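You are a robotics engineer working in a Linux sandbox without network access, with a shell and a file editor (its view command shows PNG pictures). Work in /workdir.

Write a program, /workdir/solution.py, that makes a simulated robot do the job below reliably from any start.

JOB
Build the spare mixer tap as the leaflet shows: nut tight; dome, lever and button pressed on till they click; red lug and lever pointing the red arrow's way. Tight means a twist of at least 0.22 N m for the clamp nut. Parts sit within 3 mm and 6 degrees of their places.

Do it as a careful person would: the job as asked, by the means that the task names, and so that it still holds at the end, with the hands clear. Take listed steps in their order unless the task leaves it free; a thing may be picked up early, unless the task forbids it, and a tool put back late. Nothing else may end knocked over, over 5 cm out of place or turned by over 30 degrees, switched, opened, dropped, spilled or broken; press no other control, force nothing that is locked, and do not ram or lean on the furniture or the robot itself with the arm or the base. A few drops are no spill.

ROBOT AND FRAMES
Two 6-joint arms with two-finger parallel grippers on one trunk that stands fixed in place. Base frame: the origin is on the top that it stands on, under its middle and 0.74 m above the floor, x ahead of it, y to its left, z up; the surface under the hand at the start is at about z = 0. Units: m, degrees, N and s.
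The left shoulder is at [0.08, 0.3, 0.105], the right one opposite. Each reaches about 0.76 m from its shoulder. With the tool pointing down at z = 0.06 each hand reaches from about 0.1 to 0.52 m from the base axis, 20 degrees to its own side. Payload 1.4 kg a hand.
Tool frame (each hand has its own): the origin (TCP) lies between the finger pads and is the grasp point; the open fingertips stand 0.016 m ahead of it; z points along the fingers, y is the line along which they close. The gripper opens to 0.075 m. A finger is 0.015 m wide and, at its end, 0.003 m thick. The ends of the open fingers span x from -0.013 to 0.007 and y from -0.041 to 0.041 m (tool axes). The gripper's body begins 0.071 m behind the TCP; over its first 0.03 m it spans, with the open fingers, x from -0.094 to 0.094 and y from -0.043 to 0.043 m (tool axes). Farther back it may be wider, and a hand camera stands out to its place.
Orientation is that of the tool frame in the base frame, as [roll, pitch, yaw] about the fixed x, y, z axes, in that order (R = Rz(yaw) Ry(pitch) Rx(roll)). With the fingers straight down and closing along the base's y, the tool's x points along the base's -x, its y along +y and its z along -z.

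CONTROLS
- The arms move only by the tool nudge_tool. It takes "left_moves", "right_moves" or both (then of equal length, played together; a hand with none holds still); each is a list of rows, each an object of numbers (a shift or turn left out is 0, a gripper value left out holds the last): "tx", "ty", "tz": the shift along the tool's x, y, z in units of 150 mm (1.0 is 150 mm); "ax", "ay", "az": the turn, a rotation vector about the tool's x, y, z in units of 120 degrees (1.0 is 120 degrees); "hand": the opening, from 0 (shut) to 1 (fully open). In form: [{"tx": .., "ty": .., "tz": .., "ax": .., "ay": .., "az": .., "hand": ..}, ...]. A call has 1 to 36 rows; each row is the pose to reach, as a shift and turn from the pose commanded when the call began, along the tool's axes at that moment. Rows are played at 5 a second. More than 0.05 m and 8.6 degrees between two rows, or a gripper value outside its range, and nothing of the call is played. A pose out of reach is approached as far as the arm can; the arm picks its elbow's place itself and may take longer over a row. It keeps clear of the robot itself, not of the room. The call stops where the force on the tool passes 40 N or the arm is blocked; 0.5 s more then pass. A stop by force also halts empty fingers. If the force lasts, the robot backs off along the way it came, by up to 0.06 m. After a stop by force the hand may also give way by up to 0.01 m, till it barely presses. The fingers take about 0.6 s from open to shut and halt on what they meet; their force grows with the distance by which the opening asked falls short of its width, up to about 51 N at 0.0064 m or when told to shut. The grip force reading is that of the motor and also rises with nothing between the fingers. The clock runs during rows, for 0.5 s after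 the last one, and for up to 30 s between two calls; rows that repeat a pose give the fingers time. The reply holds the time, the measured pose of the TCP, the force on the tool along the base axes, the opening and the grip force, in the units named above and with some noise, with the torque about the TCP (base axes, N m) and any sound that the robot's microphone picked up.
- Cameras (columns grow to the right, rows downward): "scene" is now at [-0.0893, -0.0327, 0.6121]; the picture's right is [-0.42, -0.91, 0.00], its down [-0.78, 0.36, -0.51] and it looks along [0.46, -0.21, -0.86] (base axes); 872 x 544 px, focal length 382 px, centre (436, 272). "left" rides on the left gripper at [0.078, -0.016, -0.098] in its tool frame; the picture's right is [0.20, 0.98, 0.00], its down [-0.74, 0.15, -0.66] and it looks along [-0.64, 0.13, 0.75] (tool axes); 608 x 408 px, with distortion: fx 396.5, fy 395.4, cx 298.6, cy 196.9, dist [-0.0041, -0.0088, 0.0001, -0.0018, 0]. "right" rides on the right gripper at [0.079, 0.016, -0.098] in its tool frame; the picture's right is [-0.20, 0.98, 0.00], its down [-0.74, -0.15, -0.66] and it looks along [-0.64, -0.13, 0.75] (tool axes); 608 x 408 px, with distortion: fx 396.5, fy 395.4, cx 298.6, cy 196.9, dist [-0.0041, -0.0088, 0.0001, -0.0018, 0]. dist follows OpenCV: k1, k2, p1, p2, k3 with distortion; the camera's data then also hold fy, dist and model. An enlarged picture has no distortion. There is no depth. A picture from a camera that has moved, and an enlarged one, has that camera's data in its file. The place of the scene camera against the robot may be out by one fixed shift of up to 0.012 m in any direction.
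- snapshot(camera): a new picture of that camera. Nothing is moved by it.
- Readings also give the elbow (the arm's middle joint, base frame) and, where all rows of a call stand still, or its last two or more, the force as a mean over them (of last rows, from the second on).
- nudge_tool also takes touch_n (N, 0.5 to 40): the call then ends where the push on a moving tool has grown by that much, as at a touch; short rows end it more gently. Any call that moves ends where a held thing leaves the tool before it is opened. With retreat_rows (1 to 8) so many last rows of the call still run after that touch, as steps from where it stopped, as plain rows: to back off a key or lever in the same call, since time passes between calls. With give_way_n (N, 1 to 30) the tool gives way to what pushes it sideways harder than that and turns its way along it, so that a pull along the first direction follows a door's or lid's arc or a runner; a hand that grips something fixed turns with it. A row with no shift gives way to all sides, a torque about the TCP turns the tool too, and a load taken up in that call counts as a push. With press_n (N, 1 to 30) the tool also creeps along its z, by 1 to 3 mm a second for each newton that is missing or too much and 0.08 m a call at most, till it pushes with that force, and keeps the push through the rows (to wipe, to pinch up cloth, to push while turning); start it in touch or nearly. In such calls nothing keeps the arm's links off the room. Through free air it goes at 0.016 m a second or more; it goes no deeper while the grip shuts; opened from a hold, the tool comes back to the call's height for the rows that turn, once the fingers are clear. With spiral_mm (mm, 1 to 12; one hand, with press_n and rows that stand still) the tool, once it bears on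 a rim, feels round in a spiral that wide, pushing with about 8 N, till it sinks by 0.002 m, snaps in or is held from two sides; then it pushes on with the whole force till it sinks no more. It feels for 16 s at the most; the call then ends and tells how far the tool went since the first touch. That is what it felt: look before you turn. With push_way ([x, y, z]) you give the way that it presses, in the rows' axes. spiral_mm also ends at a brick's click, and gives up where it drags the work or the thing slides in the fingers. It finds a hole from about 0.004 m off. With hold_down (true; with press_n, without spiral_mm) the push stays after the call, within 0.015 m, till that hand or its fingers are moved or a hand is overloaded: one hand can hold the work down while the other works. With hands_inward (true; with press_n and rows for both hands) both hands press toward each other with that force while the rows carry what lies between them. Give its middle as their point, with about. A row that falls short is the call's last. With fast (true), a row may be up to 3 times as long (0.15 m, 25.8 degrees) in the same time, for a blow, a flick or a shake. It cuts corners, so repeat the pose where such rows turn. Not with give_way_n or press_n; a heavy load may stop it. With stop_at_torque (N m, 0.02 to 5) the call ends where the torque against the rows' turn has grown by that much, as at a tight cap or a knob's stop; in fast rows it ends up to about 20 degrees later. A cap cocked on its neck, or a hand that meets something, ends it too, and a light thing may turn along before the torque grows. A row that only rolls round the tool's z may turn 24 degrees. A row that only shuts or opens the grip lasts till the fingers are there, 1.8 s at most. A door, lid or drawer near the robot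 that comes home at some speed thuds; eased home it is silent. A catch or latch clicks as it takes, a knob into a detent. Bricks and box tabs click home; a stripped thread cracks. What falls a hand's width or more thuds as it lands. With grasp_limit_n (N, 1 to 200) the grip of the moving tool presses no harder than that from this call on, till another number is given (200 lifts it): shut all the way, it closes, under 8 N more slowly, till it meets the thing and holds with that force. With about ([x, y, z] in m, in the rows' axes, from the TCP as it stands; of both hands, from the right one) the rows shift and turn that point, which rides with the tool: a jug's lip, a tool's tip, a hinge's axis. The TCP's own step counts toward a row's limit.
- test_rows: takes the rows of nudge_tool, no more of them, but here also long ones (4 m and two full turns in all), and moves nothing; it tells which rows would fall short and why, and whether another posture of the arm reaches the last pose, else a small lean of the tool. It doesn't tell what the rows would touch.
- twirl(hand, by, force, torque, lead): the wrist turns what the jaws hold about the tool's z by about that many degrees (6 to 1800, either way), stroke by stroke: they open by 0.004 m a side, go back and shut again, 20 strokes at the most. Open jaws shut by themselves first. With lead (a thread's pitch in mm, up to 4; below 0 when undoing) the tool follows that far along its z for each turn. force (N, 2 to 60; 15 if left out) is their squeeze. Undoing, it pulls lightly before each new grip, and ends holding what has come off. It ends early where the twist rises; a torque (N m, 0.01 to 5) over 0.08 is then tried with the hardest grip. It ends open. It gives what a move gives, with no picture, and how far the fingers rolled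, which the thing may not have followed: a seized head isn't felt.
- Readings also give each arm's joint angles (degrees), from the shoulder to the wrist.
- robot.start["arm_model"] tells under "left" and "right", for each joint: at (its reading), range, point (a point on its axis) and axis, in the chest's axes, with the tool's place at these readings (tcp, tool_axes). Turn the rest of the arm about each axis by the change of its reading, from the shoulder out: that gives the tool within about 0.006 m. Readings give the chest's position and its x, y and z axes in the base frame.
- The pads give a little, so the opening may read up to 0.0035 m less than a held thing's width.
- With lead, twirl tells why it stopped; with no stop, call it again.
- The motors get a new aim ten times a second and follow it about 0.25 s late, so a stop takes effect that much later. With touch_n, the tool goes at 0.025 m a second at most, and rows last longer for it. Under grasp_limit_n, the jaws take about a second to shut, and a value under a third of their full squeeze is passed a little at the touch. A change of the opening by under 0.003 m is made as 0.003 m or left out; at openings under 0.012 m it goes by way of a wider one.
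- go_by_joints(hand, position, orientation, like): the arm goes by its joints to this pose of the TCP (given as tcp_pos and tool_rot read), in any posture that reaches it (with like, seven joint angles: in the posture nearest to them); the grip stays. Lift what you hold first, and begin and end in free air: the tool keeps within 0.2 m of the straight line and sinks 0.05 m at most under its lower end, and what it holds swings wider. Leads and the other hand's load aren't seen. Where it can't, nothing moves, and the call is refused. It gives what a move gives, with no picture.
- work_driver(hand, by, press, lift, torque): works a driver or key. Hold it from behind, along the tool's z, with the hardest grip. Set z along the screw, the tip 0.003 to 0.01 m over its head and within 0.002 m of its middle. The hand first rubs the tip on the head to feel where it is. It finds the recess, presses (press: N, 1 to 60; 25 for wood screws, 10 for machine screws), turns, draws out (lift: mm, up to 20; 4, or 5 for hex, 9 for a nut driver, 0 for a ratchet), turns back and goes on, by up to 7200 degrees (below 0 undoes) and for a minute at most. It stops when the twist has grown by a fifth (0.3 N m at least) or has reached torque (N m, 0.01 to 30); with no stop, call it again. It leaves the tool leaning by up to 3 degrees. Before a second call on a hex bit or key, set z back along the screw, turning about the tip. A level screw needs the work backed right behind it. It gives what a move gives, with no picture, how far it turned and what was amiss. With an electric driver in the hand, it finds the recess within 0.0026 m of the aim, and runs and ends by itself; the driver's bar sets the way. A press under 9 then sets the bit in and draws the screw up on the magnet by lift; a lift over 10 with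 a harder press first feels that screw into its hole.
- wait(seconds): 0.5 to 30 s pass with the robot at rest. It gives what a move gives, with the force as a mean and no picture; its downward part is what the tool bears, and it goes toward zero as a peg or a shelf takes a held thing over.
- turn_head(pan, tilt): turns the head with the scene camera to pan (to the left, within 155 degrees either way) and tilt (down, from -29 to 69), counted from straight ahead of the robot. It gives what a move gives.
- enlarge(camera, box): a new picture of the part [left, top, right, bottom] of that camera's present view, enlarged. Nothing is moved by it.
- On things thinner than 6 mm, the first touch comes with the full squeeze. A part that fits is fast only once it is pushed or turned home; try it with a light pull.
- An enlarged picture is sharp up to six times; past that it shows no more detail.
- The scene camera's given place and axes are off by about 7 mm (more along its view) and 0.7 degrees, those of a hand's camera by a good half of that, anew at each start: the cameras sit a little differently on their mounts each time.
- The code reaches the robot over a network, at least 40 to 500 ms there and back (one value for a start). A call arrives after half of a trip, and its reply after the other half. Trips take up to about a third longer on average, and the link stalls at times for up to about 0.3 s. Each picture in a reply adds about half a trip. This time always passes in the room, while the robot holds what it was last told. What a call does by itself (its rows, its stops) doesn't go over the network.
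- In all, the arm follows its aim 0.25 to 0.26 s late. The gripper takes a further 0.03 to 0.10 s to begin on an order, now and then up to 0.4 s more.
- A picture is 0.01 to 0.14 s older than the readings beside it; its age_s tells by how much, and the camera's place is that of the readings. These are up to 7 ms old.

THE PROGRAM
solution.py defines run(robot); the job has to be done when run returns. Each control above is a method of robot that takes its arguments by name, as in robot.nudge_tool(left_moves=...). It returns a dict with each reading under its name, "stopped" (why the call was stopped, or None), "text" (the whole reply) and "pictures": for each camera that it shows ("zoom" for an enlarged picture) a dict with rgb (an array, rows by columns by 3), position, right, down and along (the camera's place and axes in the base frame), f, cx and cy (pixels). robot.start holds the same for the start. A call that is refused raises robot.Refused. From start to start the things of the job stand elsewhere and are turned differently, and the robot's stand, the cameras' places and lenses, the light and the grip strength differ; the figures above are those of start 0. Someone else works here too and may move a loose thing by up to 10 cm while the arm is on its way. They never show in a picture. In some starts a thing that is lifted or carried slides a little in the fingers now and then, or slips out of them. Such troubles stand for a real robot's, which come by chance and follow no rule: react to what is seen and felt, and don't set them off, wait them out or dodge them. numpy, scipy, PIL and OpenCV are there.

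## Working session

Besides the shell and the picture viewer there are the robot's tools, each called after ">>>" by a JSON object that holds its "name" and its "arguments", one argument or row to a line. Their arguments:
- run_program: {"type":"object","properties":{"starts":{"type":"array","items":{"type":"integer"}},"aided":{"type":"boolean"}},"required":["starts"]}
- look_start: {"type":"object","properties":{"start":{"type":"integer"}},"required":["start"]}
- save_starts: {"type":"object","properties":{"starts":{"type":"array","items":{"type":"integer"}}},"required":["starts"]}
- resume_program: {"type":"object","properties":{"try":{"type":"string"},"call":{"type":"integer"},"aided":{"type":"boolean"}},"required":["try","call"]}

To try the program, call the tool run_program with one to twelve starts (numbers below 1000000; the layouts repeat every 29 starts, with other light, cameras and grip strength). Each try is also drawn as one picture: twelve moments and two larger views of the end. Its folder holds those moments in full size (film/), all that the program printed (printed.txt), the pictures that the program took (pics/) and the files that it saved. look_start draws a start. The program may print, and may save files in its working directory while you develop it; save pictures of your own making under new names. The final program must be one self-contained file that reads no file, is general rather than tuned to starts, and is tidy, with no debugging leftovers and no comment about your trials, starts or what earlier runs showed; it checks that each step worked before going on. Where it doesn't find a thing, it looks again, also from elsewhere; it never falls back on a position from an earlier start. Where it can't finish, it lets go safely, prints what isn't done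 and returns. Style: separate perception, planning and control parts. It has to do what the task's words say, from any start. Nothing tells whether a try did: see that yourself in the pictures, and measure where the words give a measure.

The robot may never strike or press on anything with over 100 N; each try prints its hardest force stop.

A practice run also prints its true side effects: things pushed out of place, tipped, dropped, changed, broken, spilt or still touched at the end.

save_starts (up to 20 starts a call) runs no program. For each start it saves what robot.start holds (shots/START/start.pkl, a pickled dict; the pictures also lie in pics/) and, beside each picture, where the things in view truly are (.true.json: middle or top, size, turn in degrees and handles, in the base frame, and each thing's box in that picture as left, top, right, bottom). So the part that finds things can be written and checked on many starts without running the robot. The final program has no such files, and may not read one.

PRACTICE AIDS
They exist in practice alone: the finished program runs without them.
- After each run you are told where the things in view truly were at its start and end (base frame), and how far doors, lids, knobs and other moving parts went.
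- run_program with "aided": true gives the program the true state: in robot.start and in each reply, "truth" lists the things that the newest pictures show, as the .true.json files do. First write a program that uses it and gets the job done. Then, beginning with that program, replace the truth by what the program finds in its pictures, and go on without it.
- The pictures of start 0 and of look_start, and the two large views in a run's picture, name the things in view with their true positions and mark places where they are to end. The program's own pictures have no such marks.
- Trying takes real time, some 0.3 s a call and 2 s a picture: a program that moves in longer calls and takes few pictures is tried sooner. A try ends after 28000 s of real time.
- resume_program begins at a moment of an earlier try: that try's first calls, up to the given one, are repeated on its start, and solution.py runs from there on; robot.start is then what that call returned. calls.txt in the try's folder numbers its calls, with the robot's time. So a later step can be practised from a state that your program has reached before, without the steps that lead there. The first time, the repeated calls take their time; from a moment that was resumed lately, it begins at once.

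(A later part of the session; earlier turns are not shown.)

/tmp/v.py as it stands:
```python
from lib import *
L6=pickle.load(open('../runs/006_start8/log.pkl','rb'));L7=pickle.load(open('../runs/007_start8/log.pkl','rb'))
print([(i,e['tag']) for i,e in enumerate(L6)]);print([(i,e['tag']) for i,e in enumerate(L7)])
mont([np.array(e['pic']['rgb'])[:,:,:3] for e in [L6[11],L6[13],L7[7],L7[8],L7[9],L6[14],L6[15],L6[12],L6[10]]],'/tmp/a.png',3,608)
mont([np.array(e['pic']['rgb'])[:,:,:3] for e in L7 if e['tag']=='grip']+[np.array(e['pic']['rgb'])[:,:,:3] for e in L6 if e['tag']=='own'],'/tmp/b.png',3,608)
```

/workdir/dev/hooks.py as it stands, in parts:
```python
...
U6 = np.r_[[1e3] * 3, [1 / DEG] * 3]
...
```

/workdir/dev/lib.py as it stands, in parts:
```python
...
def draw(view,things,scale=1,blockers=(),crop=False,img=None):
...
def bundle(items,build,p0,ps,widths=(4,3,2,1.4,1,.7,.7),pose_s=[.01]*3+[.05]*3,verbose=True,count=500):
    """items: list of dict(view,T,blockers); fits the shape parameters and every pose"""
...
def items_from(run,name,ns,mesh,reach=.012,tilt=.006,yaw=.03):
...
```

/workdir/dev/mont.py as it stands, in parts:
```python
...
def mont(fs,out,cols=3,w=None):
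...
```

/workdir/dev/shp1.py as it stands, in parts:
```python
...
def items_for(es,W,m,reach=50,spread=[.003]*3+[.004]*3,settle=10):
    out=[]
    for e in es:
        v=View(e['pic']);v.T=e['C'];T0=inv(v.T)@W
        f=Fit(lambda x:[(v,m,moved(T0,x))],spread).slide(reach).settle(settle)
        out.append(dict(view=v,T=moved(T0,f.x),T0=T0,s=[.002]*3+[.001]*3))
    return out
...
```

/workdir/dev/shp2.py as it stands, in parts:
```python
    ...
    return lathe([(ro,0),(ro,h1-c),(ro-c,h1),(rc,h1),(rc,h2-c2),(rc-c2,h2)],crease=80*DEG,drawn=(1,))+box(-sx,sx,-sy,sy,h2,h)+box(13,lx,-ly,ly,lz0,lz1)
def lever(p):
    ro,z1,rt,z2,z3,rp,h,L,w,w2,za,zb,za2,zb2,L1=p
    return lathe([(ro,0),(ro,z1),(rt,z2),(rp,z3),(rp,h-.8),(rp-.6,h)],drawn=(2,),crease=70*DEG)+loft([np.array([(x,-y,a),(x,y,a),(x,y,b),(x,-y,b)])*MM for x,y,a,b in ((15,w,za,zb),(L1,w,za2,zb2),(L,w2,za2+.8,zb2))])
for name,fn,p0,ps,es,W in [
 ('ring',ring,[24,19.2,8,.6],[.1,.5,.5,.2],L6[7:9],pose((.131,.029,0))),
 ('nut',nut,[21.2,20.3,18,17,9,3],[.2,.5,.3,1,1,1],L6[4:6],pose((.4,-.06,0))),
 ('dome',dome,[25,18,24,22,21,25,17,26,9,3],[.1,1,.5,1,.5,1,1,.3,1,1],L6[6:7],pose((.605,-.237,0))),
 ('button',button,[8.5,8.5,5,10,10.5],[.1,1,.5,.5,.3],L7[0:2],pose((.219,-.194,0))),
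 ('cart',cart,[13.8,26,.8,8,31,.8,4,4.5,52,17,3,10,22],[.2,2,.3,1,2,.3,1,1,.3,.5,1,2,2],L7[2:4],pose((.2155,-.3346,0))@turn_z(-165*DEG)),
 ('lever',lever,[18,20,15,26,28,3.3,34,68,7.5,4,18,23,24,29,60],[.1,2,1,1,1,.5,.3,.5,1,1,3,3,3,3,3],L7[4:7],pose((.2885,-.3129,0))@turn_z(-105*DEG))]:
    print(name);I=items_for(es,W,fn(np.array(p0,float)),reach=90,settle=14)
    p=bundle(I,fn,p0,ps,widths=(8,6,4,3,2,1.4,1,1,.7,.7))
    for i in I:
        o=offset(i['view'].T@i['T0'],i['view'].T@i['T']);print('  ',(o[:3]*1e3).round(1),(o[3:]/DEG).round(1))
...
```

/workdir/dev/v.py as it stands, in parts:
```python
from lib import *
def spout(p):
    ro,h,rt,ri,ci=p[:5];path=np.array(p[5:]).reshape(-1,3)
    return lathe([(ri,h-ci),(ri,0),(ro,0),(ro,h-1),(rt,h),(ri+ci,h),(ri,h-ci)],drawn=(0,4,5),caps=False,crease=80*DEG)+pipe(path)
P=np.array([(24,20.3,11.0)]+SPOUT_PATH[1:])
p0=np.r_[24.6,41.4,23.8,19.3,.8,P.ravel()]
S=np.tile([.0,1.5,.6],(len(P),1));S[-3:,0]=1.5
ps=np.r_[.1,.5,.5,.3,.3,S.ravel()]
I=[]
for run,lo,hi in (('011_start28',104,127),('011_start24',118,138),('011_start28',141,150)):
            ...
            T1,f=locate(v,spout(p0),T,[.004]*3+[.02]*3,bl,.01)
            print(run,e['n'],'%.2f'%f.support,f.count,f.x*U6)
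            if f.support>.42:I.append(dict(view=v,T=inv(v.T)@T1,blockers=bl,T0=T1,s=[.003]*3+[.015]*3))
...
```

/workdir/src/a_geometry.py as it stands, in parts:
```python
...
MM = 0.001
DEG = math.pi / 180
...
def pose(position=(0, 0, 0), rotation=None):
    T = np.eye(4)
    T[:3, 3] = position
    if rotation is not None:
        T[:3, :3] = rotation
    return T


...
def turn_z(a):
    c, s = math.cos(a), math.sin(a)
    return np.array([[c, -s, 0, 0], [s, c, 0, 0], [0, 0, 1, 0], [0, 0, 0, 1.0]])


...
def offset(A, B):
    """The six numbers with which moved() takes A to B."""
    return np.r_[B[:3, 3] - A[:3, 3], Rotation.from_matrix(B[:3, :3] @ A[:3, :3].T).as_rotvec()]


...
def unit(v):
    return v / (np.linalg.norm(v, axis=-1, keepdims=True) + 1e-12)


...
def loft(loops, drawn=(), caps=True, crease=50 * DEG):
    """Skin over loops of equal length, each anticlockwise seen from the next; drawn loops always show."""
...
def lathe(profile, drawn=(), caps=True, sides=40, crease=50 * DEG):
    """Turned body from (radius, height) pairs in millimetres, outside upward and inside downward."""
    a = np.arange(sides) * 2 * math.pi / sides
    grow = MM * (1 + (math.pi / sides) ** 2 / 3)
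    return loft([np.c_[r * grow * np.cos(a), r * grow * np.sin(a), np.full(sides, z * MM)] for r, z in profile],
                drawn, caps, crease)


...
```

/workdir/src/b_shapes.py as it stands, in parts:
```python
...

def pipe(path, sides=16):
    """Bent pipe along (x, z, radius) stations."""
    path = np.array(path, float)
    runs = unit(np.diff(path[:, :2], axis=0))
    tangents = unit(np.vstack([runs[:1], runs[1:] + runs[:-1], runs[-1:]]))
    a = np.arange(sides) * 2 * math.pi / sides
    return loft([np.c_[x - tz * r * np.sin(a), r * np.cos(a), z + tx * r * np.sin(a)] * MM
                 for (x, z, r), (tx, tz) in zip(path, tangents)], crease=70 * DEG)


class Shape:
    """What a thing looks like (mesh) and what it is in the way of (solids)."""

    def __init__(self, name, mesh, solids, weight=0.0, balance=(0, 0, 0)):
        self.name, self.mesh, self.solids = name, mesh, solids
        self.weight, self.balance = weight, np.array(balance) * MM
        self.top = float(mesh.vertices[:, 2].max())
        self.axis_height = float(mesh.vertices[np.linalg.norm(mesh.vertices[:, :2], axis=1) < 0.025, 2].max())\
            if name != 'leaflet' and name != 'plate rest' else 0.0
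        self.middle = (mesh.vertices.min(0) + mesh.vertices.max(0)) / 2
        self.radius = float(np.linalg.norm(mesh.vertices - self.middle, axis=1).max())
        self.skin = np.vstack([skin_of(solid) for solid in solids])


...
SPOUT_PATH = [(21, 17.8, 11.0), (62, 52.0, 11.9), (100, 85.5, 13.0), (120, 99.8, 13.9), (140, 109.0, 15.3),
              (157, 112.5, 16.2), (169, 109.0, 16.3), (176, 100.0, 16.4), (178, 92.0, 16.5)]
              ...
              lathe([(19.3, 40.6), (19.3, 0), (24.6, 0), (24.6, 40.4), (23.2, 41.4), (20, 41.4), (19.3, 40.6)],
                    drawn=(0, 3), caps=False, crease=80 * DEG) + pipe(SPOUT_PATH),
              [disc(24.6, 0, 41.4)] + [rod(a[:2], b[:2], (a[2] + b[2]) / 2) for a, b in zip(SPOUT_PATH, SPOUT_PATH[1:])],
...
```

View /tmp/a.png

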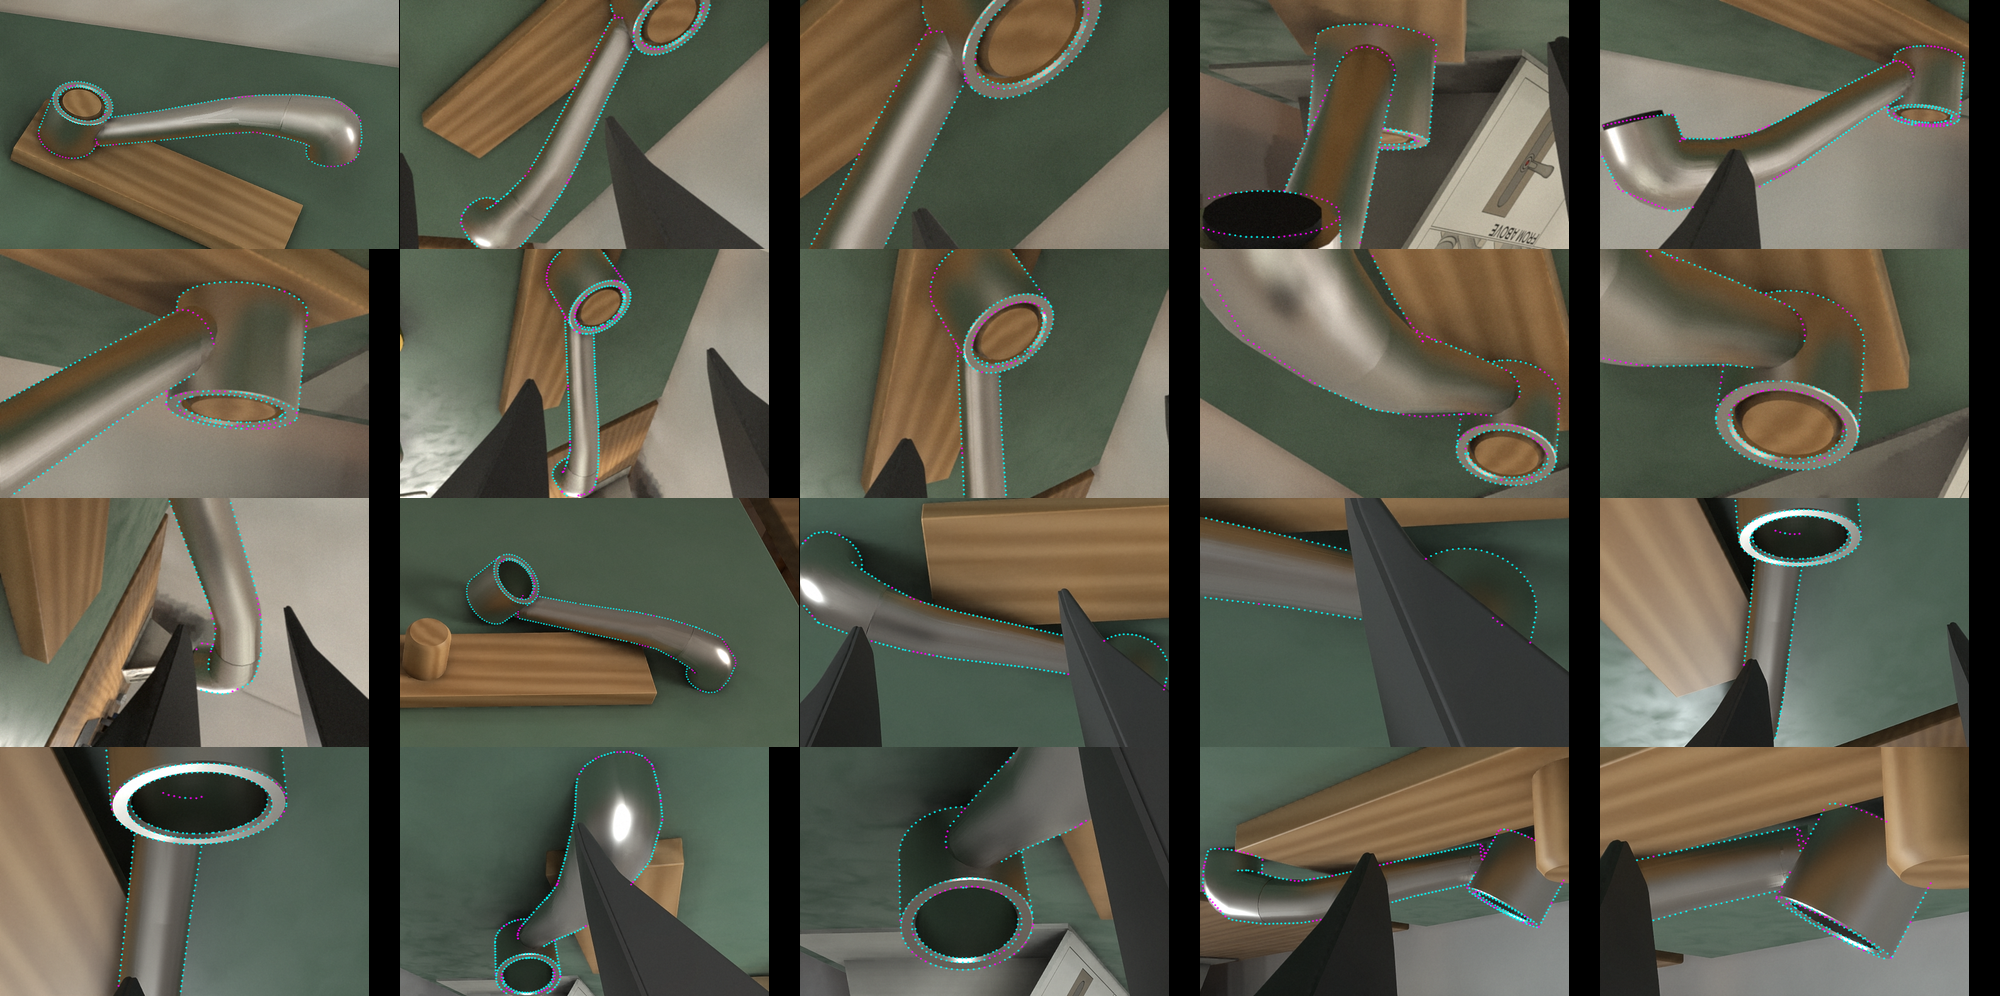

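```bash
cd /workdir; python - <<'E'
p='src/b_shapes.py';s=open(p).read()
a=s.index('def pipe(');b=s.index('class Shape:')
s=s[:a]+'''def pipe(path, hub, sides=20):
    """Bent pipe along (x, z, radius) stations that grows out of an upright hub of that radius."""
    path = np.array(path, float)
    runs = unit(np.diff(path[:, :2], axis=0))
    tangents = unit(np.vstack([runs[:1], runs[1:] + runs[:-1], runs[-1:]]))
    a = np.arange(sides) * 2 * math.pi / sides
    loops = [np.c_[x - tz * r * np.sin(a), r * np.cos(a), z + tx * r * np.sin(a)]
             for (x, z, r), (tx, tz) in zip(path, tangents)]
    loops[0] += np.outer(np.sqrt(hub ** 2 - loops[0][:, 1] ** 2) - loops[0][:, 0], (1, 0, runs[0, 1] / runs[0, 0]))
    return loft([loop * MM for loop in loops], caps=False, crease=70 * DEG)


'''+s[b:]
s=s.replace("pipe(SPOUT_PATH)","pipe(SPOUT_PATH, 24.7)")
open(p,'w').write(s)
E
cd dev; python - <<'E'
s=open('v.py').read()
a=s.index('def spout');b=s.index('I=[]')
s=s[:a]+'''def spout(p):
    ro,z0,ri,ci=p[:4];path=np.array(p[4:]).reshape(-1,3);h=41
    return lathe([(ri,h-ci),(ri,z0),(ro,z0),(ro,h),(ri+ci,h),(ri,h-ci)],drawn=(0,4),caps=False,crease=80*DEG)+pipe(path,24.7)
P=np.array([[24.0, 20.6, 11.4], [62.0, 51, 11.9], [100.0, 83.5, 13.2], [120.0, 98, 13.6], [140.0, 106.8, 15.7], [156.0, 111.8, 17.3], [167, 110.2, 17.5], [174, 103, 17.2], [177.5, 92, 16.4]])
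p0=np.r_[24.7,.9,19.3,1.1,P.ravel()]
S=np.tile([.0,1.5,.6],(len(P),1));S[-3:,0]=1.5
ps=np.r_[.1,.5,.3,.3,S.ravel()]
'''+s[b:].replace("p[5:]","p[4:]").replace("            print(run,e","            #print(run,e")
s+='''
def lever(p):
    ro,z1,rt,z2,rp,h,L,w,w2,za,zb,za2,zb2,L1,zc,zd,w1=p
    return lathe([(ro,0),(ro,z1),(rt,z2),(rp,z2),(rp,h-.6),(rp-.6,h)],drawn=(2,),crease=70*DEG)+loft([np.array([(x,-y,a),(x,y,a),(x,y,b),(x,-y,b)])*MM for x,y,a,b in ((16,w,za,zb),(L1,w1,za2,zb2),(L,w2,zc,zd))])
p0=np.array([18,17,16,22,3.1,29,68.2,7.1,4.4,13.5,19.5,26.5,32.5,61,29.3,33.8,7.1]);ps=np.array([.1,2,.5,1,.3,1,.4,.5,.7,2,2,2,2,2,1.5,.5,.5])
from shp1 import items_for,L7
I=items_for(L7[4:7],pose((.2885,-.3129,0))@turn_z(-105*DEG),lever(p0),reach=90,settle=14)
I+=items_from('013_start28','lever',[388],lever(p0),yaw=.05);I[-1]['s']=[.003]*3+[.004]*3
for i in I[:3]:i['s']=[.003]*3+[.01]*3
p=bundle(I,lever,p0,ps,widths=(8,6,6,4,4,3,3,2,1.4,1,1,.7,.7))
for i in I:print(offset(i['view'].T@i['T0'] if 'n' not in i else i['T0'],i['view'].T@i['T'])*U6)
mont([draw(i['view'],[(lever(p),i['T'])],2) for i in I],'/tmp/b.png',2,800)
'''
open('v.py','w').write(s)
E
python v.py
```

```text
p [ 24.68   1.18  19.25   1.13  24.    20.86  11.24  62.    51.04  11.82 100.    83.5   13.08 120.    97.62  13.64 140.   106.54  15.61 156.   111.75  17.42 164.47 110.95
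  17.82 170.7  105.61  17.28 177.88  92.52  16.61] 
 sd [0.03 0.05 0.02 0.01 0.   0.06 0.03 0.   0.07 0.02 0.   0.11 0.02 0.   0.13 0.04 0.   0.14 0.04 0.   0.15 0.04 0.2  0.17 0.05 0.21 0.2  0.06 0.73 1.29 0.08] 
 support [0.85 0.85 0.88 0.67 0.59 0.72 0.71 0.82 0.76 0.64 0.79 0.79 0.91 0.88 0.91 0.98 0.85 0.89 0.9  0.78 0.83 0.73 0.92 0.85 0.84 0.88]
[[24.0, 20.9, 11.2], [62.0, 51.0, 11.8], [100.0, 83.5, 13.1], [120.0, 97.6, 13.6], [140.0, 106.5, 15.6], [156.0, 111.8, 17.4], [164.5, 111.0, 17.8], [170.7, 105.6, 17.3], [177.9, 92.5, 16.6]]
p [18.07 17.19 16.07 21.43  3.79 26.96 67.99  7.66  3.65 14.21 17.24 28.15 31.04 62.85 28.85 33.06  6.38] 
 sd [0.06 0.15 0.05 0.09 0.03 0.11 0.21 0.03 0.09 0.09 0.08 0.16 0.16 0.25 0.17 0.15 0.03] 
 support [0.79 0.91 0.84 0.75]
[ 0.1171  3.0834 -7.812  -0.5429  0.1044  0.9899]
[-0.5411  0.3418 -6.6714 -0.5776  0.7691  0.8629]
[-1.0962  2.498  -6.271  -0.4859  0.5733  0.9766]
[-0.3854 -0.2564  0.8705 -0.6569  0.2084 -0.6731]
```

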